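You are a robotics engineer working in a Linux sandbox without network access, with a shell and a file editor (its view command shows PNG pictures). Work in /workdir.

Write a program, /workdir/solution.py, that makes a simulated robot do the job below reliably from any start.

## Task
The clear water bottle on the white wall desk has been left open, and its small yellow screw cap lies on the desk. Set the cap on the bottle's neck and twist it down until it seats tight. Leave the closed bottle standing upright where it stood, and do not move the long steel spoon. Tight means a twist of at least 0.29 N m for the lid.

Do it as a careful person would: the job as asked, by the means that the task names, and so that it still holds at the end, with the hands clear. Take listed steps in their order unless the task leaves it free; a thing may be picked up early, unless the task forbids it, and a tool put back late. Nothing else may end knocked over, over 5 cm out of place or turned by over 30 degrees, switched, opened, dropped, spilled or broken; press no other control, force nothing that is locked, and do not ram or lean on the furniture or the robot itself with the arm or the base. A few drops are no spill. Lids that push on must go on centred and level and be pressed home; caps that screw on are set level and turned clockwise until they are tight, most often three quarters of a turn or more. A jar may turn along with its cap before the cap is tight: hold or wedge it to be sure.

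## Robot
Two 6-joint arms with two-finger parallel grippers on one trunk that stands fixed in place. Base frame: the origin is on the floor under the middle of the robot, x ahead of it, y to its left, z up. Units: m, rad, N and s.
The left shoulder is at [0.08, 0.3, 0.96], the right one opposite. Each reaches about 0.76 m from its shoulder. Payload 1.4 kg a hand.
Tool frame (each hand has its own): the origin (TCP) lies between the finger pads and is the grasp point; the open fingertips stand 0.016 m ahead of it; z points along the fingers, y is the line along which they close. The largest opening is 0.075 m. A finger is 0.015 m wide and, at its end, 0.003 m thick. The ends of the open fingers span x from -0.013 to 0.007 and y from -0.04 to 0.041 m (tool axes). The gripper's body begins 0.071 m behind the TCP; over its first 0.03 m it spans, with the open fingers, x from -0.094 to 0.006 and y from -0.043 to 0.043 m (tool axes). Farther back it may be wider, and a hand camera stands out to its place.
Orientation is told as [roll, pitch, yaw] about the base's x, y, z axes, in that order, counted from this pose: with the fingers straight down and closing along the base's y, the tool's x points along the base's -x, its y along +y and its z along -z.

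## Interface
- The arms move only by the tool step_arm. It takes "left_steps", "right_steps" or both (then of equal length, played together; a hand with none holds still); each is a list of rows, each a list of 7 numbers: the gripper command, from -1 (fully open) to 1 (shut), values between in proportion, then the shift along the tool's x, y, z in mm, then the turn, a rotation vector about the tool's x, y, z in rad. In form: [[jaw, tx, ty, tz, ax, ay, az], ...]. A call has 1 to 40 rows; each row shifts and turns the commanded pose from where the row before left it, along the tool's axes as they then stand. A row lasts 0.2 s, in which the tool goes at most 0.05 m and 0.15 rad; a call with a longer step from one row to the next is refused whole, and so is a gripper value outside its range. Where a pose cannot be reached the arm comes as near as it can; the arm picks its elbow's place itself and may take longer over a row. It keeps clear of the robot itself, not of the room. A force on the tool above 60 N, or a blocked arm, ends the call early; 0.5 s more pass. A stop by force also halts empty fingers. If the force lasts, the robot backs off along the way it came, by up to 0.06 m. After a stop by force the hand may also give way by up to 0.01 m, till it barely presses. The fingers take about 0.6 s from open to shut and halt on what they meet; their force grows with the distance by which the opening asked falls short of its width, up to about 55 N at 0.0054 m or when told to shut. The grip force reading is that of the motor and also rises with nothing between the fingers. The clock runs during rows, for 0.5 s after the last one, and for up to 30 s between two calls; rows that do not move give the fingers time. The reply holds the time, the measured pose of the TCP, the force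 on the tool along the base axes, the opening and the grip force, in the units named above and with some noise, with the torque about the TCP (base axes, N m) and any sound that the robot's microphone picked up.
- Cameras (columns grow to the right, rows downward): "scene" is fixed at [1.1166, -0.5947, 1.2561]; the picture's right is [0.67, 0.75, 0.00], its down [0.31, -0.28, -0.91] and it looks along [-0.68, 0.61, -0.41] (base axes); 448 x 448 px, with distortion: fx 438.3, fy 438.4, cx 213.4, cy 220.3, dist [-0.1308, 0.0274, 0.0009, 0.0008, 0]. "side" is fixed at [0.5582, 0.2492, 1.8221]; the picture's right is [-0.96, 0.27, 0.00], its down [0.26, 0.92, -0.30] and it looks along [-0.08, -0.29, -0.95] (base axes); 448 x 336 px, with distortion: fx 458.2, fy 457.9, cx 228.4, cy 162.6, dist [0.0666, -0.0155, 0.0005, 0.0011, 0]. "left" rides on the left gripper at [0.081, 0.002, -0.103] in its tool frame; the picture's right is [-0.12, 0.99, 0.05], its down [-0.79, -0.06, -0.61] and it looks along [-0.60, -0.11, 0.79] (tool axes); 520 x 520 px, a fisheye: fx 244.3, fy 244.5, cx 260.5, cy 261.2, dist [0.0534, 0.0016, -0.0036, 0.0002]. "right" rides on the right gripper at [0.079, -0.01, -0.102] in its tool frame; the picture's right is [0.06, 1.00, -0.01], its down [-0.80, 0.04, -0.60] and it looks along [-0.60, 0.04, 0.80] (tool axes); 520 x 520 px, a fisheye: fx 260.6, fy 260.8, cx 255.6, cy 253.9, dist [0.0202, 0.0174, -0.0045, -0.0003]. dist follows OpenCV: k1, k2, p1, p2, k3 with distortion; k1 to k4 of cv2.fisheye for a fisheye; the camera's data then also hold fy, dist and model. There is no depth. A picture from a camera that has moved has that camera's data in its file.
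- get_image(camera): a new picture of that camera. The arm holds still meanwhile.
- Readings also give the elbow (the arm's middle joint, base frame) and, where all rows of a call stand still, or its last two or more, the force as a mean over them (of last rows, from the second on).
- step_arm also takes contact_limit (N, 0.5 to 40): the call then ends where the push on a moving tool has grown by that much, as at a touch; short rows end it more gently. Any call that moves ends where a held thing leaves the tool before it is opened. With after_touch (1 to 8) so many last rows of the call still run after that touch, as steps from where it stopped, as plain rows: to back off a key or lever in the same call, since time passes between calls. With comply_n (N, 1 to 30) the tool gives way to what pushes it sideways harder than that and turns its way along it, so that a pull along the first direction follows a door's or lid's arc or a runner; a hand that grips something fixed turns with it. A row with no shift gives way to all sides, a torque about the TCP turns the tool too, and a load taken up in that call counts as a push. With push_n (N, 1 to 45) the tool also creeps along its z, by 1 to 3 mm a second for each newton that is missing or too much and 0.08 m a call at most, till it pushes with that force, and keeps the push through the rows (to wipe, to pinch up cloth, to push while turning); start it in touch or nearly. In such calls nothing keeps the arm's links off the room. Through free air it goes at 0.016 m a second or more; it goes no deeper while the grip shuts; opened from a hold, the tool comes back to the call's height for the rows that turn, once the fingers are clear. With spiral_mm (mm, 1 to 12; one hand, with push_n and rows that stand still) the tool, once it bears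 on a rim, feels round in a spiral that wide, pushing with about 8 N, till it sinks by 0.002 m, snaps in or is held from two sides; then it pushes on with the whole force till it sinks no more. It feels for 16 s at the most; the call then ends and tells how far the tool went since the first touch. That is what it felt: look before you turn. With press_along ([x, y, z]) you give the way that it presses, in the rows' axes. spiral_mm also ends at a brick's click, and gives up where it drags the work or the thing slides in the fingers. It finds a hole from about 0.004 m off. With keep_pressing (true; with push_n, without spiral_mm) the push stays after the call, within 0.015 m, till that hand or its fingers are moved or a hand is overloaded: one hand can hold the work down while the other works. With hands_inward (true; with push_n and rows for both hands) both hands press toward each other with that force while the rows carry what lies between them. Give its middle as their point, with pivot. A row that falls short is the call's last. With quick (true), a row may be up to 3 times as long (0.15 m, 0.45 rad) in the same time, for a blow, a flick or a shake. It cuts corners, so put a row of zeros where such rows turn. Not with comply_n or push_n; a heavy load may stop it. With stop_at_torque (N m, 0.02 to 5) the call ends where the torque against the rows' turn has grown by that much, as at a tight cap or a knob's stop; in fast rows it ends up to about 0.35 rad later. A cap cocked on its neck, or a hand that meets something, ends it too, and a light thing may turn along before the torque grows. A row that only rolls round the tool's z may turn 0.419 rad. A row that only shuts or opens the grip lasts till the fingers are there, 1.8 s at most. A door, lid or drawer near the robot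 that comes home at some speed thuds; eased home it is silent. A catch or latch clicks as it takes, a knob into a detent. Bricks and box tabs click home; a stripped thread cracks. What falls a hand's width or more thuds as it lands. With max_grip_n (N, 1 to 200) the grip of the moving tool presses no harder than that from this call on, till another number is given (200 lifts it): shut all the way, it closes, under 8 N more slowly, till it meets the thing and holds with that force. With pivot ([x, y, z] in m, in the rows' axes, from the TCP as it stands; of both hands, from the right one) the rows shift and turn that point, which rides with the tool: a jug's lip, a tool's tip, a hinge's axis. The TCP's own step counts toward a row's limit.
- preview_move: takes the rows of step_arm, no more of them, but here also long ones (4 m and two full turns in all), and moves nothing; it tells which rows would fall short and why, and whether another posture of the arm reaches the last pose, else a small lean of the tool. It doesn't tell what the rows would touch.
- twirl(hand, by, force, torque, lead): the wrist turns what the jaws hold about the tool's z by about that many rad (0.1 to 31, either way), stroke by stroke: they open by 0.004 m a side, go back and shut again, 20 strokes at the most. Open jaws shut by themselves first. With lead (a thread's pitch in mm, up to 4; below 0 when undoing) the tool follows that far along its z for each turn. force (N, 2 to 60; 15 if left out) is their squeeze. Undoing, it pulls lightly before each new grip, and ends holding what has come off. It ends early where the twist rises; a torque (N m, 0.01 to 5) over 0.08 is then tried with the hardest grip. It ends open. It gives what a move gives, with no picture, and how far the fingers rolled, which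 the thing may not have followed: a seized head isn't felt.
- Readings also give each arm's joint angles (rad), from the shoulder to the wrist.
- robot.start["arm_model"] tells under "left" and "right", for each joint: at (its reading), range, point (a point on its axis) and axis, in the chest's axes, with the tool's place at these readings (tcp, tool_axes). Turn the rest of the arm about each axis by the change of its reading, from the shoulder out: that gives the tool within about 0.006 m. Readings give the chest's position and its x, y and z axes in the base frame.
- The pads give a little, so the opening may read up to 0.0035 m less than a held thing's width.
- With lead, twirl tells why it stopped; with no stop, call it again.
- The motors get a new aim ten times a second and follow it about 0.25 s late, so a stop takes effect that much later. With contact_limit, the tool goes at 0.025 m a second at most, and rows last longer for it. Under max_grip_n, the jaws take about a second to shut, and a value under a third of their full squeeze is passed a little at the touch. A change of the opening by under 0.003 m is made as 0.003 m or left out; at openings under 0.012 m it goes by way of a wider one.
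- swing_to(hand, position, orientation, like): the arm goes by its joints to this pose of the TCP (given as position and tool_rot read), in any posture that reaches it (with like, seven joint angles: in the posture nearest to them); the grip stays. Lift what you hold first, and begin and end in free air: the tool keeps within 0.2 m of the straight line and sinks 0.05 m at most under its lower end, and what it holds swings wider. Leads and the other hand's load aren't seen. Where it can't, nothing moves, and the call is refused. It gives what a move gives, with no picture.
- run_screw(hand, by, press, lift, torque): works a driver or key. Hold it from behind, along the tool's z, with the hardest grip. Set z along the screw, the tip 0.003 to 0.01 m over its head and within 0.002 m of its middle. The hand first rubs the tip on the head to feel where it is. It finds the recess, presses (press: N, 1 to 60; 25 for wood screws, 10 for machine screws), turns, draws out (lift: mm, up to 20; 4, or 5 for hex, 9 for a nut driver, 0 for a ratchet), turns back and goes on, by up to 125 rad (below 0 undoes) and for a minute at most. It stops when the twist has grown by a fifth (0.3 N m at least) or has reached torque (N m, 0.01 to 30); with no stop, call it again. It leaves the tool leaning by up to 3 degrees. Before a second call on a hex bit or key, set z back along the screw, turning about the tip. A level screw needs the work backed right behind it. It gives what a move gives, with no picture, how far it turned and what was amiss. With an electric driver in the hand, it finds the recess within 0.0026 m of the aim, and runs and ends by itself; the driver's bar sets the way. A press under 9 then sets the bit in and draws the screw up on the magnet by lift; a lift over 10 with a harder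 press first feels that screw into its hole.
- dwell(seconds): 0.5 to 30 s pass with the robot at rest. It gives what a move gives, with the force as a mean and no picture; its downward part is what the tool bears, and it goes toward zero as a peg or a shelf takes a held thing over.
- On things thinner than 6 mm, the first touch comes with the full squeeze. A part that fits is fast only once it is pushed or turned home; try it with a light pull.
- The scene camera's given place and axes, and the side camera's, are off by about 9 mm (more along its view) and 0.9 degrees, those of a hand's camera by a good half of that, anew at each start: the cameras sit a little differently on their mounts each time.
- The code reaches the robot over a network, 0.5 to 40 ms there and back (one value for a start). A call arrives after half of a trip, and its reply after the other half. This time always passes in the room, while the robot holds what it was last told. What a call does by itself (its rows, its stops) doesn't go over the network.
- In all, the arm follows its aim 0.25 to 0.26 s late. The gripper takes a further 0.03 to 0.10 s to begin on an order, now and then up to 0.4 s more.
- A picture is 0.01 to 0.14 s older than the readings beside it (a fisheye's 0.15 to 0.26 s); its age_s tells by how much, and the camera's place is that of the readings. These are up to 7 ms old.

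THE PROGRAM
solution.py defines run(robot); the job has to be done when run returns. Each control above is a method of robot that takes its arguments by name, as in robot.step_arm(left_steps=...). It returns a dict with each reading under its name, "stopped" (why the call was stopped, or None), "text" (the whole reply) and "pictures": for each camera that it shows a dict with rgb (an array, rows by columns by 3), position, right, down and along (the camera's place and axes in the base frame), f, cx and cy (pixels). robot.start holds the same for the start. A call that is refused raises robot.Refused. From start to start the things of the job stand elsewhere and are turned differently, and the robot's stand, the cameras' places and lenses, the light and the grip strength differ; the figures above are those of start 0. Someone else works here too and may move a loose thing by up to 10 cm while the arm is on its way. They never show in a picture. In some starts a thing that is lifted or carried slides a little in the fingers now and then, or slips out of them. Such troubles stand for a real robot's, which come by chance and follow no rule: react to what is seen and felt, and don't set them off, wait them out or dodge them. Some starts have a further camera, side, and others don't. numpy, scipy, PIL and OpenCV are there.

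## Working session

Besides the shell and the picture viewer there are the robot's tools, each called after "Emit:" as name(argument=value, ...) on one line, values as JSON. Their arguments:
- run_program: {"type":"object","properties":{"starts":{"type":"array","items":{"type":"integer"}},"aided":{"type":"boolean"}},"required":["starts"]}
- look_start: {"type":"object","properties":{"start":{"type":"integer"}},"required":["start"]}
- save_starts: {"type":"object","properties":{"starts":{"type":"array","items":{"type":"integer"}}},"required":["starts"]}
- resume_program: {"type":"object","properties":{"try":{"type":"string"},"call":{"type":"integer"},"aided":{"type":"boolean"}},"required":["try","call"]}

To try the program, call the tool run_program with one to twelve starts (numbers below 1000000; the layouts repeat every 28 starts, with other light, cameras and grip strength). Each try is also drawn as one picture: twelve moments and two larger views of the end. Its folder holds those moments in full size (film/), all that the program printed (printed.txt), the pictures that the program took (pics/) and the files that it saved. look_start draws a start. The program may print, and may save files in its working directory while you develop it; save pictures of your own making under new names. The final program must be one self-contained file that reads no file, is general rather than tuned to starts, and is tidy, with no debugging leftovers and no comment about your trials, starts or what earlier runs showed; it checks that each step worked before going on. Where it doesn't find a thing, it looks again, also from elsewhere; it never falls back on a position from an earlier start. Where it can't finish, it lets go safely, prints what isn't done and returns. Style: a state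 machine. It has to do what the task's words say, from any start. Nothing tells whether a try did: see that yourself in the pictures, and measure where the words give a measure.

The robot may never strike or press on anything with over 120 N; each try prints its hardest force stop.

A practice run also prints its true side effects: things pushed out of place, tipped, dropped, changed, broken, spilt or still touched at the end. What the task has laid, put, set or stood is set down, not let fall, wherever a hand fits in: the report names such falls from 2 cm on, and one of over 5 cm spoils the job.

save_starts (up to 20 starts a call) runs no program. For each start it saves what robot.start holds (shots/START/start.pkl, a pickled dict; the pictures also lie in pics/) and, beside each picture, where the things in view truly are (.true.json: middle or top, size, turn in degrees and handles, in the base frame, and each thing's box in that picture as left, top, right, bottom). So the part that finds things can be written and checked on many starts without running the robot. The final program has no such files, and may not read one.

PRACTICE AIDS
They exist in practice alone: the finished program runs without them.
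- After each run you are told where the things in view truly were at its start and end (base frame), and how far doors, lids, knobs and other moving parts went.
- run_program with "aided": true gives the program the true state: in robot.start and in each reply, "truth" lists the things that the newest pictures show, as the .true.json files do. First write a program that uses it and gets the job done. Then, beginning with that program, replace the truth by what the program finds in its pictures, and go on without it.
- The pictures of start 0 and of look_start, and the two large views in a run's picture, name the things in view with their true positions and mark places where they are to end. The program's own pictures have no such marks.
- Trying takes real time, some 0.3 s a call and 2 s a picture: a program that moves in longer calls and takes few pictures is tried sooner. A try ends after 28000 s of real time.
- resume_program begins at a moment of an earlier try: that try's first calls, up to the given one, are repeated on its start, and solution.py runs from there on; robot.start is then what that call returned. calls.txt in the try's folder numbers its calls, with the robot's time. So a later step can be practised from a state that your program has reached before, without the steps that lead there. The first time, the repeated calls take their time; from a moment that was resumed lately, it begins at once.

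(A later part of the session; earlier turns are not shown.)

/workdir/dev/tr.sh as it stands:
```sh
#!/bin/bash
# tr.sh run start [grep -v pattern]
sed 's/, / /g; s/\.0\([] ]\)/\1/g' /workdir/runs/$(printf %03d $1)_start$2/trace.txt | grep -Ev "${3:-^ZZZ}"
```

```bash
cd /workdir; ls runs | tail -n 8; dev/tr.sh 20 161 'in hand|shares' | sed -n '/^seat_cap/,$p' | cut -c1-200
```

```text
018_start87
018_start95
020_start140
020_start142
020_start151
020_start156
020_start157
020_start161
seat_cap
  gauge [0.8 -0.2 36.5] T: b[404 36 847] t0 y-26 | lid[0 0 36.5] t2 y-26.0
      nudge 2 [0.1 -0.4 1.6]
  gauge [0 0.1 22.5] T: b[404 36 847] t0 y-26 | lid[-1 1 22.5] t0 y-26.0
      nudge 0 [-1.3 0.5 -8.7]
  gauge [-0.1 -0.4 12.9] T: b[403 36 847] t1 y-26 | lid[1 0 13.5] t1 y-25.0
hold_bottle
  body [-4.1 1.6 -3.1] 0.79 [0.9 -0.8]
  body [-1.5 -0.6 2] 0.71 [1.2 -1]
  body [-0.2 1.8 -1.2] 0.51 [0.3 -0.3]
  body [-0.5 -0.4 -2.7] 0.56 [0 0]
  miss [1.5 0.5 -0]
  width 0.0595 T: b[403 36 847] t1 y-27 | lid[1 0 13.5] t1 y-25.0
TROUBLE injected T: b[403 36 847] t1 y-27 | lid[1 0 13.5] t1 y-25.0
recover
survey
 sight left 0 [398.5 51.3 940.3] 0.63 True None
 sight right 0 [407.7 15.1 950] 0.73 True None
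 sight left 1 [400.7 36.8 948.5] 0.62 True None
 sight left 2 [389.9 65.6 931.7] 0.55 True None
study
  bottle [-1 -1.3 1.2] 0.59 [-0.9 1.3] True T: b[402 37 847] t0 y-27 | lid[0 0 13.5] t0 y-25.0
plan
 plan [397.8 38 947.8] None [0 0 0] 38.0
resume
  bottle [-7.8 3.8 7.7] 0.7 [-1.3 -1.4] False T: b[402 37 847] t0 y-27 | lid[0 0 13.5] t0 y-25.0
hold_bottle
TROUBLE the right arm cannot reach [ 0.31 -0.04  0.87] T: b[402 37 847] t0 y-27 | lid[0 0 13.5] t0 y-25.0
recover
survey
 sight left 0 [398.1 48.1 937.6] 0.66 True None
 sight right 0 [402.9 18.2 944.7] 0.74 True None
 sight left 1 [397.9 38.5 948.6] 0.62 True None
 sight left 2 [391.6 64.6 929] 0.59 True None
study
  bottle [0.3 -1 -1.4] 0.61 [-0.2 -0.5] True T: b[402 37 847] t0 y-27 | lid[0 0 13.5] t0 y-25.0
plan
 plan [397.8 36.5 947.4] None [0 0 0] 38.0
resume
  bottle [-12.8 0.6 6.1] 0.68 [-1.7 -1.7] True T: b[402 37 847] t0 y-27 | lid[0 0 13.5] t0 y-25.0
hold_bottle
TROUBLE the right arm cannot reach [ 0.31 -0.04  0.87] T: b[402 37 847] t0 y-27 | lid[0 0 13.5] t0 y-25.0
recover
survey
 sight left 0 [395.2 58.1 939.3] 0.57 True None
 sight right 0 [400 7.6 930.7] 0.72 True None
 sight left 1 [398.4 39.2 946.1] 0.59 True None
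 sight left 2 [388.3 68.1 928.6] 0.54 True None
study
  bottle [-0.7 -2.5 1.3] 0.6 [-0.1 0.1] True T: b[402 37 847] t0 y-27 | lid[0 0 13.5] t0 y-25.0
plan
 plan [397.6 36.8 947.3] None [10 30 0] 38.0
shift_bottle
carry [10 30 0] 32.0
  ring [-2.2 1 3.2] 0.78
  ring [0.4 1 0.4] 0.73
  ring [-0 0 0.6] 0.64
  ring [0.2 -0.2 -0.2] 0.58
TROUBLE the bottle is not where it was T: b[402 37 847] t0 y-27 | lid[0 0 13.5] t0 y-25.0
recover
survey
 sight left 0 [397.7 49 936.1] 0.68 True None
 sight right 0 [395.8 12.6 934.2] 0.72 True None
 sight left 1 [397.6 37.4 946.7] 0.65 True None
 sight left 2 [388.6 62.8 926.1] 0.56 True None
study
  bottle [-0 -1.1 0.5] 0.63 [0.2 -0.1] True T: b[402 37 847] t0 y-27 | lid[0 0 13.5] t0 y-25.0
plan
 plan [397.9 36 947.4] None [-10 30 0] 38.0
shift_bottle
carry [-10 30 0] 32.0
  ring [-2.6 1.8 3.1] 0.75
  ring [0.7 1.4 1] 0.7
  ring [-0 -0.2 -0.3] 0.67
  ring [-0.3 0.2 0.3] 0.58
TROUBLE the bottle is not where it was T: b[402 37 847] t0 y-27 | lid[0 0 13.5] t0 y-25.0
recover
survey
 sight left 0 [397.6 52 941.1] 0.62 True None
 sight right 0 [398.2 14 935.1] 0.74 True None
 sight left 1 [398.7 37.4 947.2] 0.6 True None
 sight left 2 [391.4 64.6 932.3] 0.55 True None
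study
  bottle [-0.5 -1.4 0.4] 0.64 [0 0] True T: b[402 37 847] t0 y-27 | lid[0 0 13.5] t0 y-25.0
plan
 plan [398.2 36 947.6] None [10 30 0] 38.0
shift_bottle
carry [10 30 0] 32.0
  ring [-2.9 1.7 3.1] 0.78
  ring [0.9 1.3 0.8] 0.68
  ring [-0.4 0.1 -0.1] 0.66
  ring [-1.1 -1.7 -0.2] 0.53
TROUBLE the bottle is not where it was T: b[402 37 847] t0 y-27 | lid[0 0 13.5] t0 y-25.0
recover
survey
 sight left 0 [396.2 52.9 935.5] 0.66 True None
 sight right 0 [399.6 7.1 930.3] 0.72 True None
 sight left 1 [398.4 39.2 946.3] 0.61 True None
 sight left 2 [388.8 62.1 924.8] 0.57 True None
study
  bottle [-1 -2.4 2] 0.64 [-0.2 0.2] True T: b[402 37 847] t0 y-27 | lid[0 0 13.5] t0 y-25.0
plan
 plan [396.9 37.3 947.8] None [10 30 0] 38.0
shift_bottle
carry [10 30 0] 32.0
  ring [-1.9 0.5 2.6] 0.79
  ring [1 1.1 0.7] 0.71
  ring [0.7 -0.7 -0.3] 0.7
  ring [-0 -0.5 -0.2] 0.6
  miss [-0.4 -0.7 0.2]
  width 0.0306
  ring [0.3 0.5 0.3] 0.63
  short -12.8 3.4 [9.3 -7 29.2] [-2.3 -2.8 0.1] T: b[403 36 847] t1 y-27 | lid[8 -5 42.5] t3 y-25.0
  short -12.4 1.7 [5.7 -4.5 28.7] [-1.7 -2 0.3] T: b[403 36 847] t1 y-27 | lid[5 -3 42.5] t3 y-25.0
  short -7.5 -0.1 [0.8 -0.3 23.6] [-0.8 -0.6 0.3] T: b[403 36 847] t1 y-27 | lid[0 1 37.5] t1 y-25.0
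  ring [10.6 -9.8 -3.9] 0.67
  lifted T: b[403 36 847] t1 y-27 | lid[-4 4 31.5] t1 y-25.0
  short 7.1 -1.2 [-1.9 2.3 8.5] [0.8 1.3 0.2] T: b[403 36 847] t1 y-27 | lid[2 37 23.5] t1 y-26.0
  short 4.9 -0 [-1.4 1.9 10.9] [0.4 0.6 -0.1] T: b[403 36 847] t1 y-27 | lid[3 37 25.5] t1 y-26.0
  ring [23.7 -20.4 -9.7] 0.71
  lifted T: b[403 36 847] t1 y-27 | lid[3 37 25.5] t1 y-26.0
  down [-2.3 2.4 -5.2] [ 3.5 -2.6  1.5] T: b[403 36 847] t1 y-27 | lid[-10 48 13.5] t1 y-27.0
study
  bottle [-3 -36.1 -3.9] 0.63 [1.1 -1.6] False T: b[402 37 847] t0 y-27 | lid[-1 61 -192.5] t0 y-79.0
plan
 plan [403.9 30.5 943.9] ([401.9 91.1 751.9] -24.0) [40 0 0] 48.0
shift_bottle
carry [40 0 0] 32.0
  ring [-1.1 -0.5 1.3] 0.99
  ring [1.9 -0.2 -1] 0.96
  ring [1 -1 -0.8] 0.95
  ring [0.8 -0.7 -0.5] 0.93
  miss [-2.2 1 -0.1]
  width 0.0262
  ring [0.2 -3.4 -0.6] 0.63
TROUBLE the left arm was stopped: stopped in row 6 (left hand): the held thing left the tool; the commanded pose is now the measured one T: b[399 50 847] t0 y-27 | lid[2 48 -192.5] t0 y-79.0
recover
survey
 sight left 0 [401.4 50.8 939] 0.68 False [0.7 48.8 -192.5]
 sight right 0 [394.6 30 933.8] 0.71 False None
 sight left 1 [398.9 45.7 947.5] 0.64 False [0.4 46.6 -192.5]
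 sight left 2 [395.8 50.3 924.3] 0.58 False [3 49.8 -192.2]
study
  bottle [-0.1 -1 -1.2] 0.61 [-0 1.1] False T: b[399 50 847] t0 y-27 | lid[2 48 -192.5] t0 y-79.0
plan
put_back
carry [5.4 -18.1 -0.5] 32.0
  ring [2 -0.1 -1.1] 0.97
  ring [2.2 -3.8 -1.9] 0.95
  ring [0.2 -3.8 -0.7] 0.95
  ring [1.3 -1.6 -0.6] 0.93
  miss [-1.4 0.8 0.8]
  width 0.0258
  ring [0.6 -2.1 -0.6] 0.67
  short 5.7 3.4 [-1.3 2.1 10.2] [0.5 0.8 0.1] T: b[394 52 856] t1 y-26 | lid[6 48 -201.5] t0 y-82.0
  short 1.4 4.3 [0.2 1.3 14.6] [0.4 0.4 -0.1] T: b[396 51 860] t1 y-27 | lid[4 49 -205.5] t0 y-82.0
  ring [1.4 -0.8 -0.7] 0.68
  lifted T: b[396 51 860] t1 y-27 | lid[4 49 -205.5] t0 y-82.0
  short -1.2 4.3 [2 -0.2 17.3] [-0.3 -0.3 0.1] T: b[403 38 863] t0 y-26 | lid[-3 62 -208.5] t0 y-82.0
  ring [0.7 -0.3 -0.5] 0.67
  lifted T: b[403 38 863] t0 y-26 | lid[-3 62 -208.5] t0 y-82.0
  down [0.7 -0.3 -0.6] [ 0.8 -0.7  2.1] T: b[402 38 847] t0 y-26 | lid[-2 62 -192.5] t0 y-82.0
study
  bottle [-0.2 5.5 1.2] 0.62 [0.1 -0.4] False T: b[403 37 847] t0 y-26 | lid[-3 63 -192.5] t0 y-82.0
plan
leave
```

View /workdir/runs/020_start161/film.png

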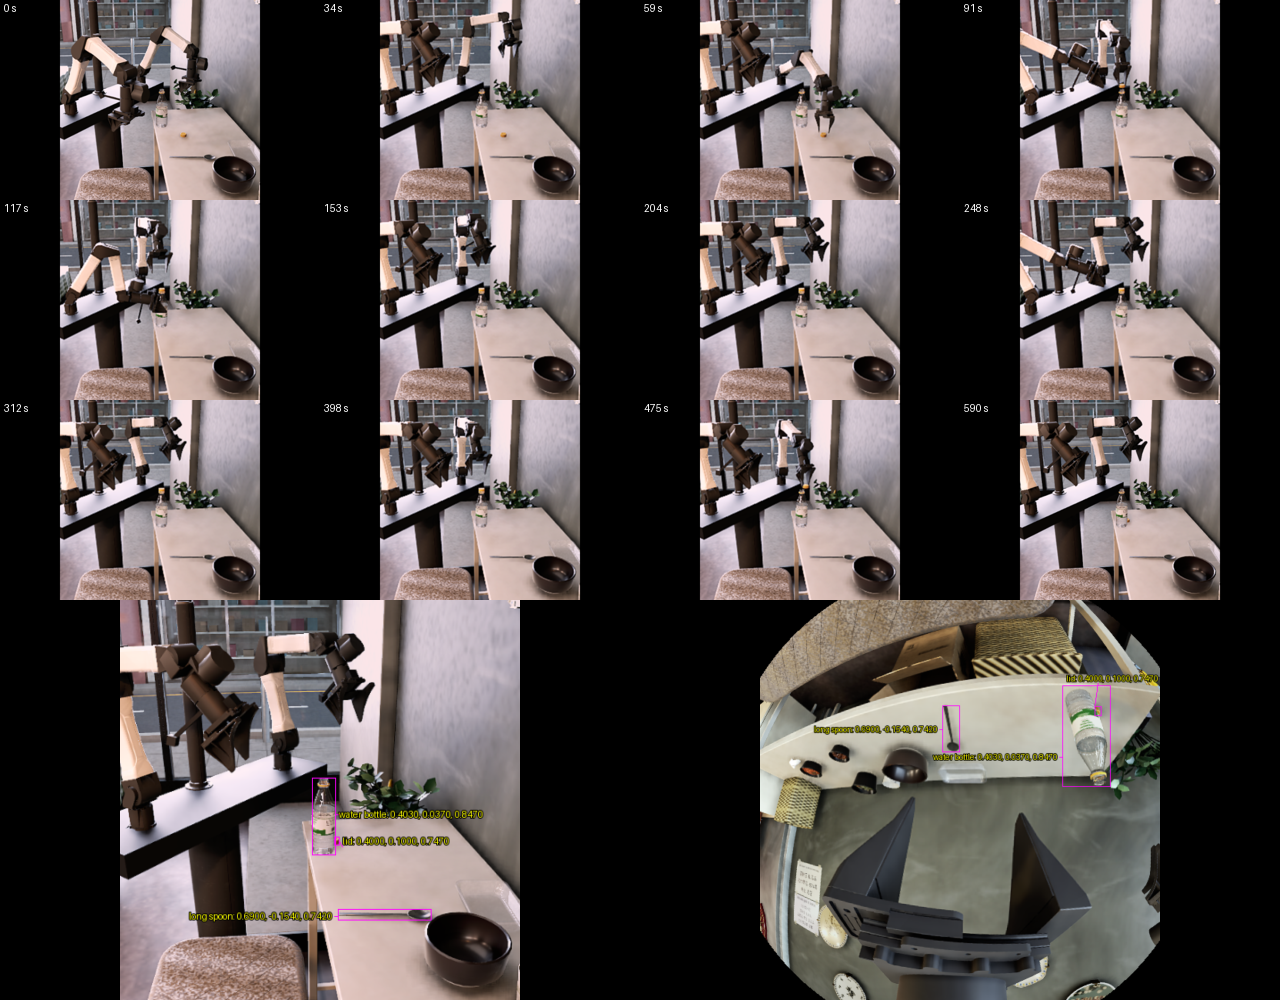

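```bash
cd /workdir && wc -l dev/parts/* && cat dev/build.sh && cat dev/faults.py
```

```text
    6 dev/parts/p0_head.py
   84 dev/parts/p1_geom.py
   83 dev/parts/p2_link.py
  200 dev/parts/p3_camera.py
  232 dev/parts/p4_arm.py
  124 dev/parts/p5_things.py
   77 dev/parts/p6_find.py
  107 dev/parts/p7_plan.py
  497 dev/parts/p8_job.py
 1410 total
#!/bin/bash
cd /workdir/dev
if [ "$1" = final ]; then cat parts/p*.py | grep -v '#D$' > ../solution.py
else cat parts/p*.py logwrap.py faults.py > ../solution.py; fi
python -m py_compile ../solution.py && wc -l ../solution.py

FAULTS = {108: 'AB', -39: 'CD', 13: 'F', -83: 'G', -26: 'HJ', 7: 'IB'}
def inject(job, robot):
    T = robot.truth()
    faults = FAULTS.get(round(T['water bottle']['yaw']), '') if 'water bottle' in T else ''
    print('faults:', faults) if faults else None
    def once(name, before=None, after=None, nth=1):
        f = getattr(Job, name); n = [0]
        def g(self):
            n[0] += 1
            if before and n[0] == nth: before()
            r = f(self)
            if after and n[0] == nth: after()
            return r
        g.__name__ = name; setattr(Job, name, g)
    def boom(): raise Trouble('injected')
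    if 'A' in faults:
        def fa(): job.cap = job.cap + np.array([-0.05, -0.05, 0])
        once('pick_cap', fa)
    if 'B' in faults:
        bo = Arm.back_off; n = [0]
        def fb(self, *a, **k):
            if job.carrying == 'cap' and n[0] < 2:
                n[0] += 1; self.move(self.pose.shifted(0.016 * n[0] * UP)); self.open(0.04); self.shut(40)
            return bo(self, *a, **k)
        Arm.back_off = fb
    if 'C' in faults:
        def fc(): job.ring = job.ring + np.array([-0.04, -0.06, 0])
        once('bring_cap', fc)
    if 'D' in faults:
        w = workable; n2 = [0]
        def fd(*a):
            if job.carrying and not n2[0]:
                n2[0] = 1; return False
            return w(*a)
        globals()['workable'] = fd
    if 'F' in faults:
        def ff(): job.carrying, job.capped = 'cap', False; boom()
        once('seat_cap', after=ff)
    if 'G' in faults:
        def fg(): globals()['find_bottle'] = lambda p: None; job.troubles = 6; boom()
        once('bring_cap', fg)
    if 'H' in faults: once('hold_bottle', after=boom)
    if 'I' in faults:
        def fi(): job.ring = job.ring + np.array([0.0, 0.07, 0])
        once('shift_bottle', fi)
    if 'J' in faults: once('let_go', boom)
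```

```bash
cd /workdir && ls dev/parts && cat dev/parts/p8*
```

```text
p0_head.py
p1_geom.py
p2_link.py
p3_camera.py
p4_arm.py
p5_things.py
p6_find.py
p7_plan.py
p8_job.py


# ------------------------------------------------------------------ the job

# where the left hand looks over the desk from (the right one: mirrored): position, heading and lean
LOOKOUTS = [([0.37, 0.27, 1.08], rad(-20), rad(38)), ([0.36, 0.11, 1.08], rad(0), rad(28)),
            ([0.38, 0.38, 1.08], rad(-38), rad(28))]
NARROW = 0.048              # the opening round the cap
FIRM, TIGHT = 0.35, 0.55    # N m over the twist that the running thread and the joints' friction show
PATIENCE = 6                # troubles after which it only clears up


def along_view(picture, seen, guess, trust):
    """A better guess: a picture tells the direction well, and the distance only so far as it is trusted."""
    eye = picture.position
    return eye + unit(seen - eye) * (trust * norm(seen - eye) + (1 - trust) * norm(guess - eye))


def heading_of(pose):
    return np.arctan2(pose.axes[1, 2], pose.axes[0, 2])


class Job:
    """The state machine: each state does a step, checks it and gives the next state.

    The near hand handles the cap. The far one watches it being set on and holds the bottle.
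    """

    def __init__(self, robot):
        self.near, self.far = Arm(robot, "left"), Arm(robot, "right")
        self.ring = self.cap = None             # as the near hand sees them
        self.far_ring = None                    # as the far hand sees it
        self.surveyed = self.aside = self.bare = None       # the ring, the cap from it and the desk round it
        self.place = self.heading = self.lean = None        # the plan
        self.stood = None                       # where the ring was before the bottle was shifted
        self.carrying, self.held = None, None       # what the near hand has off its support, and where in the hand
        self.capped = self.tight = self.checked = False
        self.turned, self.twists, self.troubles = 0.0, [], 0

    # -- helpers

    @property
    def shifted(self):
        return self.stood is not None and norm((self.ring - self.stood)[:2]) > 0.015

    def room(self, arm):
        other = self.far if arm is self.near else self.near
        balls = other.balls(other.posture)
        if self.ring is None:
            return Room(balls, BALL_RADII, 0.0)
        bottle = room_round(self.ring)
        return Room(np.vstack([balls, bottle.middles]), np.hstack([BALL_RADII, bottle.radii]), bottle.floor + 0.02)

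    def swing(self, arm, pose):
        arm.swing(pose, self.room(arm))

    def go_to_lookout(self, arm, number=0):
        """After each trouble the lookouts lie a little elsewhere."""
        position, heading, lean = LOOKOUTS[number]
        position = position + 0.025 * min(self.troubles, 1) * level(2.4 * self.troubles)
        self.swing(arm, Pose(position * [1, arm.side, 1], attitude(heading * arm.side, lean)))

    def close_in(self, arm, locate, point, local, axes, gaps, tolerance):
        """Brings the hand's point `local` to a thing, along the fingers and looking again at each gap."""
        for gap in gaps:
            arm.move(pose_holding(point, local + gap * Z, axes), step=0.012 if gap else 0.006, free=gap > 0)
            point = locate(arm.look(), point)
        for _ in range(5):
            miss = point - arm.pose.place(local)
            D('  miss', mm(miss @ axes))  #D
            if np.all(np.abs(miss @ axes) < tolerance):
                arm.relax()
                return point
            arm.nudge(local, miss, [HEADING, SHOULDER, PITCH], weights=(0.6, 0.6, 0.6), tries=6)
            point = locate(arm.look(), point)
        raise Trouble(f"the {arm.name} hand does not get to its grip")

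    def see_cap(self, picture, guess, reach=0.012):
        """The cap on the desk or on the neck."""
        cap = fit_cap(picture, guess, np.array([0.3, 1]) * reach * picture.scale(guess), distance_known=self.capped)
        D('  cap', mm(cap.point - guess), round(cap.share, 2), dg(cap.axis[:2]))  #D
        if cap.share < (0.5 if self.capped else 0.7) or norm(cap.point - guess) > 2 * reach:
            raise Trouble("the cap is not where it was")
        return along_view(picture, cap.point, guess, 0.35 if self.capped else 1.0)

    def see_held(self, picture):
        """Checks that the cap is in the fingers, and follows it where it slides."""
        guess = self.near.pose.place(self.held)
        cap = fit_cap(picture, guess, (6, 16))
        D('    in hand', mm(self.near.pose.local(cap.point) - cap_grip(self.lean)), round(cap.share, 2), dg(cap.axis[:2]), self.near.width)  #D
        if cap.share < 0.5 or not self.near.holds(2 * CAP.radius):
            raise Trouble("the cap is not in the fingers as it was")
        self.held = self.near.pose.local(along_view(picture, cap.point, guess, 0.2))
        return cap

    def see_ring(self, picture, guess, reach=0.012):
        ring = fit_top(picture, guess, self.capped, reach)
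        D('  ring', mm(ring.point - guess), round(ring.share, 2))  #D
        if ring.share < (0.4 if self.near.jaw == 1 else 0.6):
            raise Trouble("the bottle is not where it was")
        return along_view(picture, ring.point, guess, 0.5)

    def see_bottle(self, picture):
        bottle = fit_bottle(picture, self.ring, 0.04)
        D('  bottle', mm(bottle.ring - self.ring), round(bottle.match, 2), dg(bottle.axis[:2]), bottle.capped, self.tr())  #D
        if bottle.match < 0.3:
            raise Trouble("the bottle is not where it was")
        return bottle

    def carry_bottle(self, goal):
        """Takes the bottle by its top, carries it low over the desk without turning it and stands it down."""
        arm, heading = self.near, self.near.link.bearing((self.ring + goal) / 2)
        height, radius = (SCREWED_ON, CAP.radius) if self.capped else (NECK_HEIGHT, NECK_RADIUS)
        at = lambda ring, lean, gap: pose_holding(ring + height * UP, NECK_GRIP + gap * Z, attitude(heading, lean))
        lean = least_lean(arm, lambda lean: [at(ring + [0.008, 0, 2 * LIFT], lean, gap)
                                             for ring in (self.ring, goal) for gap in (0, STANDOFF)], rad(32))
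        axes = attitude(heading, lean)
        D('carry', mm(goal - self.ring), dg(lean))  #D
        self.swing(arm, at(self.ring, lean, STANDOFF))
        self.ring = self.close_in(arm, self.see_ring, self.see_ring(arm.look(), self.ring, 0.025),
                                  NECK_GRIP - height * axes[2], axes, (0.04, 0.015, 0), 0.003)
        if self.stood is None:
            self.stood = self.ring
        arm.shut(40)
        D('  width', arm.width)  #D
        if not arm.holds(2 * radius):
            raise Trouble("the fingers missed the bottle's neck")
        self.carrying, self.held = "bottle", arm.pose.local(self.see_ring(arm.look(), self.ring))
        goal = np.array([*goal[:2], self.ring[2]])
        arm.bear(3.4)
        for place in (self.ring, goal):
            target = pose_holding(place + LIFT * UP, self.held, axes)
            arm.move(target, step=0.008, free=False)
            for _ in range(3):
                short = target.position[2] - arm.pose.position[2]
                D('  short', mm(short), round(arm.load, 1), mm(arm.pose.place(self.held) - place), dg(turn_of(arm.pose.axes @ axes.T)), self.tr())  #D
                if abs(short) < 0.005:
                    break
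                arm.bear(arm.load + 0.7 * short / (arm.sag(arm.posture) ** 2 @ STIFFNESS))
            self.held = arm.pose.local(self.see_ring(arm.look(), arm.pose.place(self.held)))
            D('  lifted', self.tr())  #D
        self.stand_bottle(goal)

    def stand_bottle(self, goal):
        arm = self.near
        arm.move(arm.pose.shifted(goal - arm.pose.place(self.held)), step=0.004, free=False)
        arm.bear(-1.0)
        self.ring = arm.pose.place(self.held)
        D('  down', mm(self.ring - goal), arm.force, self.tr())  #D
        arm.relax()
        arm.open()
        self.carrying = None
        arm.back_off(STANDOFF)

    def gauge(self):
        """Where the held cap is from the ring, and its axis. The far hand's view tells the depth of the near one's."""
        first = self.near.look()
        cap = self.see_held(first)
        ring = fit_ring(first, self.ring, cap, 12)
        if ring.share > 0.4:
            self.ring = along_view(first, ring.point, self.ring, 0.5)
        offset, axis = self.near.pose.place(self.held) - self.ring, cap.axis
        second = self.far.look()
        far_cap = fit_cap(second, self.far_ring + offset, (1, 4, 8, 16), axis)
        far_ring = fit_ring(second, self.far_ring, far_cap, 5)
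        D('    shares', *np.round([cap.share, ring.share, far_cap.share, far_ring.share], 2), dg(cap.axis[:2]), dg(far_cap.axis[:2]), mm(offset))  #D
        if min(far_cap.share, far_ring.share) > 0.6:
            self.far_ring = along_view(second, far_ring.point, self.far_ring, 0.0)
            seen = crossing([first.position - self.ring, second.position - self.far_ring],
                            [cap.point - first.position, far_cap.point - second.position])
            self.ring = self.ring - 0.7 * (seen - offset)
            self.held = self.near.pose.local(self.ring + seen)
            offset, axis = seen, unit(2 * axis + far_cap.axis)
        elif ring.share <= 0.4:
            raise Trouble("the bottle is not where it was")
        D('  gauge', mm(offset), self.tr())  #D
        return offset, axis

    def post_watch(self):
        """Puts the far hand's camera before the neck."""
        arm = self.far
        self.swing(arm, watch_pose(arm, self.ring))
        bottle = self.see_bottle(arm.look())
        self.far_ring = arm.level_by(bottle.axis)(bottle.ring)

    def grip_cap(self, cap, heading, gaps):
        """Grips the cap where it sits on the neck."""
        arm, axes = self.near, attitude(heading, self.lean)
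        cap = self.close_in(arm, self.see_cap, self.see_cap(arm.look(), cap), cap_grip(self.lean), axes, gaps, 0.0025)
        arm.shut(45)
        if not arm.holds(2 * CAP.radius):
            raise Trouble("the fingers missed the cap")
        self.held, self.ring = arm.pose.local(cap), cap - SCREWED_ON * UP

    # -- states

    def rise(self):
        for arm in (self.near, self.far):
            position = arm.pose.position
            arm.move(Pose(position + 0.13 * UP, attitude(arm.link.bearing(position), rad(10))), step=0.025)
        return self.survey

    def survey(self):
        """Finds bottle, cap and bare desk from several lookouts."""
        bottles, distances, asides, bare = [], [], [], []

        def look_from(arm, number):
            self.go_to_lookout(arm, number)
            picture = arm.look()
            bottle = find_bottle(picture)
            if bottle is not None:
                cap = None if self.carrying else find_cap(picture, bottle)
                bottles.append(bottle)
                distances.append(norm(bottle.ring - picture.position))
                asides.extend([] if cap is None else [(cap - bottle.ring) @ tipping(bottle.axis)])
                bare.append(bare_desk(picture, bottle, cap))
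                D(' sight', arm.name, number, mm(bottle.ring), round(bottle.match, 2), bottle.capped, None if cap is None else mm(asides[-1]))  #D

        for arm in (self.near, self.far):
            look_from(arm, 0)
        if bottles and self.ring is None:
            self.near, self.far = sorted((self.near, self.far), key=lambda arm: arm.link.distance(bottles[0].ring))
        for arm in (self.near, self.far):
            for number in range(1, len(LOOKOUTS)):
                look_from(arm, number)
            if asides or bottles and (self.carrying or bottles[np.argmin(distances)].capped):
                break
            self.go_to_lookout(arm)
        if not bottles:
            raise Trouble("the bottle is not to be seen")
        self.ring, self.surveyed, self.bare = bottles[np.argmin(distances)].ring, None, np.any(bare, axis=0)
        if not self.carrying:
            self.cap, self.aside = None, np.median(asides, axis=0) if asides else None
        return self.study

    def study(self):
        """Looks at the bottle from close by, which also tells the upright and whether the cap is on."""
        arm, heading = self.near, self.near.link.bearing(self.ring)
        view = lambda lean: [pose_holding(self.ring, 0.135 * Z, attitude(heading, lean))]
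        self.swing(arm, view(least_lean(arm, view, rad(32)))[0])
        picture = arm.look()
        bottle = self.see_bottle(picture)
        cap = None if bottle.capped or self.carrying else find_cap(picture, bottle)
        levelled = arm.level_by(bottle.axis)
        self.ring, self.capped = levelled(bottle.ring), bottle.capped
        self.tight &= self.capped
        if self.surveyed is None:
            self.surveyed = self.ring
        if cap is not None:
            self.cap = levelled(cap)
        elif self.cap is None and self.aside is not None:
            self.cap = self.ring + self.aside
        return self.plan

    def plan(self):
        bare = ndimage.shift(self.bare, (self.surveyed - self.ring)[:2] / CELL, order=0)
        quitting = self.troubles > PATIENCE
        if self.carrying:
            if workable(self.near, self.far, self.ring, self.lean) and not quitting:
                return self.bring_cap
            self.cap, self.heading = plan_rest(self.near, self.ring, self.cap, bare, self.lean)
            return self.lay_cap
        if self.tight or quitting:
            self.checked = True
            return self.put_back if self.shifted else self.leave
        if self.cap is None and not self.capped:
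            raise Trouble("the cap is not to be seen")
        cap = None if self.capped else self.cap
        self.place, self.heading, self.lean = plan_work(self.near, self.far, self.ring, cap, bare)
        D(' plan', mm(self.ring), None if cap is None else (mm(cap), dg(self.heading - self.near.link.bearing(self.cap))), mm(self.place - self.ring), dg(self.lean))  #D
        if norm(self.place - self.ring) > 0:
            return self.shift_bottle
        return self.resume if self.capped else self.pick_cap

    def shift_bottle(self):
        self.carry_bottle(self.place)
        return self.study

    def pick_cap(self):
        arm, axes, grip = self.near, attitude(self.heading, self.lean), cap_grip(self.lean)
        self.swing(arm, pose_holding(self.cap, grip + STANDOFF * Z, axes))
        self.cap = self.see_cap(arm.look(), self.cap, 0.025)
        arm.open(NARROW)
        self.cap = self.close_in(arm, self.see_cap, self.cap, grip, axes, (0.035, 0.012, 0), 0.002)
        arm.shut(40)
        D('  width', arm.width)  #D
        if not arm.holds(2 * CAP.radius):
            raise Trouble("the fingers missed the cap")
        self.carrying, self.held = "cap", arm.pose.local(self.cap)
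        arm.back_off(STANDOFF)
        self.see_held(arm.look())
        D('  held', mm(self.held - grip), self.tr())  #D
        return self.bring_cap

    def lay_cap(self):
        arm = self.near
        target = pose_holding(self.cap, self.held, attitude(self.heading, self.lean))
        self.swing(arm, target.shifted(-STANDOFF * target.axes[:, 2]))
        arm.move(target.shifted(0.012 * UP))
        arm.nudge(self.held, -0.035 * UP, [SHOULDER], tries=1)
        self.cap = arm.pose.place(self.held)
        arm.relax()
        arm.open(NARROW)
        self.carrying = None
        arm.back_off(STANDOFF)
        arm.open()
        return self.study

    def bring_cap(self):
        """Holds the cap over the neck, in view of both hands, so that it is level once the shoulder lowers it."""
        arm, heading = self.near, headings(self.near, self.far, self.ring)[1]
        tip = tipping(UP - 0.02 / arm.link.distance(self.ring) * level(arm.link.bearing(self.ring)))
        over = lambda lean, height: pose_holding(self.ring + height * UP, self.held, tip @ attitude(heading, lean))
        self.swing(arm, over(self.lean, 0.04).shifted(-0.05 * attitude(heading, self.lean)[:, 2]))
        picture = arm.look()
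        ring = fit_ring(picture, self.ring, self.see_held(picture), 30)
        D('  ring', mm(ring.point - self.ring), round(ring.share, 2))  #D
        if ring.share < 0.5:
            raise Trouble("the bottle is not where it was")
        self.ring = along_view(picture, ring.point, self.ring, 0.5)
        self.post_watch()
        arm.move(over(self.lean, ON_RIM + 0.018))
        tilt = self.gauge()[1] @ tip @ level(heading)
        if abs(tilt) > rad(2.5):
            lean = least_lean(arm, lambda lean: [over(lean, ON_RIM + 0.01)], self.lean + tilt)
            D('  level', dg(tilt), dg(lean - self.lean))  #D
            arm.move(over(lean, ON_RIM + 0.016))
        return self.seat_cap

    def seat_cap(self):
        """Lines the cap up just over the rim and lowers it, until it goes on."""
        arm, hover = self.near, (ON_RIM + 0.005) * UP
        offset = self.gauge()[0]
        if self.stood is None:
            self.stood = self.ring
        for _ in range(36):
            if norm(offset[:2]) < 0.0009 and offset[2] < hover[2] + 0.004 or offset[2] < ON_RIM - 0.002:
                arm.nudge(self.held, (SET_ON - 0.009 - offset[2]) * UP, [SHOULDER], (0, 0, 1), tries=1)
            elif offset[2] < ON_RIM + 0.002:
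                arm.nudge(self.held, hover - offset, [SHOULDER], (0, 0, 0.3))
            else:
                arm.nudge(self.held, hover - offset, [HEADING, SHOULDER, PITCH], (1, 1, 0.3))
            offset = self.gauge()[0]
            if offset[2] < (SET_ON + ON_RIM) / 2 and norm(offset[:2]) < 0.005:
                self.carrying, self.capped, self.turned = None, True, 0.0
                return self.hold_bottle
        raise Trouble("the cap does not go onto the neck")

    def resume(self):
        """Takes the work up again where the cap is on the neck already."""
        self.go_to_lookout(self.near)
        self.post_watch()
        return self.hold_bottle

    def hold_bottle(self):
        arm = self.far
        axes = attitude(arm.link.bearing(self.far_ring), HOLD_LEAN)

        def see_body(picture, guess):
            """From close by, where the hand shades the label, only its sides count."""
            close = norm(guess - arm.pose.position) < 0.045
            bottle = fit_body(picture, Bottle(guess - HOLD_HEIGHT * UP, UP), 0.006 if close else 0.012)
            change = bottle.at(HOLD_HEIGHT) - guess
            D('  body', mm(change @ axes), round(bottle.match, 2), dg(bottle.axis[:2]))  #D
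            if close:
                return guess + 0.7 * axes[:, 1] * (change @ axes[:, 1])
            if bottle.match < 0.35:
                raise Trouble("the bottle is not where it was")
            return guess + change

        self.close_in(arm, see_body, self.far_ring + HOLD_HEIGHT * UP, np.zeros(3), axes, (0.11, 0.06, 0.025, 0),
                      [0.008, 0.003, 0.012])
        arm.shut(35)
        D('  width', arm.width, self.tr())  #D
        if not arm.holds(2 * BODY_RADIUS):
            raise Trouble("the fingers missed the bottle")
        return self.twist if self.near.holds(2 * CAP.radius) else self.reach_cap

    def reach_cap(self):
        arm, cap = self.near, self.ring + SCREWED_ON * UP
        heading = headings(arm, self.far, self.ring)[1]
        self.swing(arm, pose_holding(cap, cap_grip(self.lean) + 0.05 * Z, attitude(heading, self.lean)))
        cap = self.see_ring(arm.look(), self.ring, 0.025) + SCREWED_ON * UP
        arm.open(NARROW)
        self.grip_cap(cap, heading, (0.025, 0))
        return self.twist

    def twist(self):
        """One clockwise stroke about the neck, bit by bit and pressing lightly, until the twist rises."""
        arm = self.near
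        start, middle = arm.pose, arm.pose.place(self.held)
        stroke = heading_of(start) - headings(arm, self.far, self.ring)[2]
        out = []  #D
        angle, rise = 0.0, [0.0]
        while angle < stroke and not self.tight:
            angle += rad(2.5 if rise[-1] < 0.25 else 1.25)
            pose = start.turned(-angle * UP, middle).shifted(-0.004 * UP)
            if arm.solve(pose)[1] < 0:
                break
            arm.follow([pose], rest=0, free=False)
            self.twists.append((arm.moment + np.cross(arm.pose.position - middle, arm.force))[2])
            out.append('%d' % round(100 * self.twists[-1]))  #D
            rise = np.array(self.twists[-10:]) - np.percentile(self.twists, 30)
            self.tight = rise[-1] > TIGHT or rise.min() > FIRM
        self.turned += heading_of(start) - heading_of(arm.pose)
        D('  twist', *out, '|', dg(self.turned), mm(arm.pose.place(self.held) - middle), arm.width, self.tr())  #D
        arm.relax()
        arm.open(NARROW)
        if self.tight:
            return self.let_go
        if self.turned > rad(720):
            self.turned = 0.0
            raise Trouble("the cap does not get tight")
        return self.regrip

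    def regrip(self):
        cap, heading = self.ring + SCREWED_ON * UP, headings(self.near, self.far, self.ring)[0]
        self.near.move(pose_holding(cap, cap_grip(self.lean), attitude(heading, self.lean)))
        self.grip_cap(cap, heading, ())
        return self.twist

    def let_go(self):
        self.near.open()
        self.near.back_off(0.07, rise=0.02)
        self.far.relax()
        self.far.open()
        self.far.back_off(0.11)
        self.go_to_lookout(self.far)
        return self.study

    def put_back(self):
        self.checked = False
        self.carry_bottle(self.stood)
        return self.study

    def leave(self):
        for arm in (self.near, self.far):
            self.go_to_lookout(arm)
        self.near.look(), self.far.look()  #D
        return None

    def recover(self):
        """Gets both hands clear without dropping anything; a loose cap stays in the fingers."""
        arm = self.near
        arm.send([], rest=3)
        if self.carrying == "bottle" and arm.width > NECK_RADIUS:
            self.stand_bottle(arm.pose.place(self.held) * [1, 1, 0] + self.ring * UP)
        if not (self.carrying == "cap" and arm.holds(2 * CAP.radius)):
            self.carrying = None
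        for arm in (self.near, self.far):
            arm.relax()
            if arm is self.near and self.carrying:
                arm.nudge(self.held, 0.025 * UP, [SHOULDER], (0, 0, 0.2))
            else:
                arm.open()
            if self.room(arm).clearance(arm.balls(arm.posture)) < 0.04:
                arm.back_off(0.1)
        return self.survey if self.troubles <= PATIENCE + 2 else self.give_up

    def give_up(self):
        if self.carrying:
            self.lay_cap()
        return self.leave

    def after(self, trouble):
        """The state that follows a trouble."""
        print("Trouble:", trouble)
        D('TROUBLE', trouble, self.tr())  #D
        self.troubles += 1
        self.checked = False
        return self.recover if self.troubles <= PATIENCE + 5 else None

    def report(self):
        undone = [text for wrong, text in (
            (not self.capped, "the cap is not on the bottle"),
            (not self.tight, "the cap is not tight"),
            (self.shifted, "the bottle is not back where it stood"),
            (not self.checked, "the bottle was not seen standing at the end")) if wrong]
        print("Not done: " + "; ".join(undone) if undone else "Done: the bottle is closed tight where it stood.")


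def run(robot):
    robot = Spy(robot)  #D
    job = Job(robot)
    Job.tr = lambda self: truth_line(robot)  #D
    inject(job, robot)  #D
    state = job.rise
    while state:
        robot.tag = state.__name__; D(state.__name__)  #D
        try:
            state = state()
        except (Trouble, np.linalg.LinAlgError) as trouble:
            state = job.after(trouble)
        except Exception:  #D
            robot.save(); raise  #D
    job.report()
    robot.save()  #D
```

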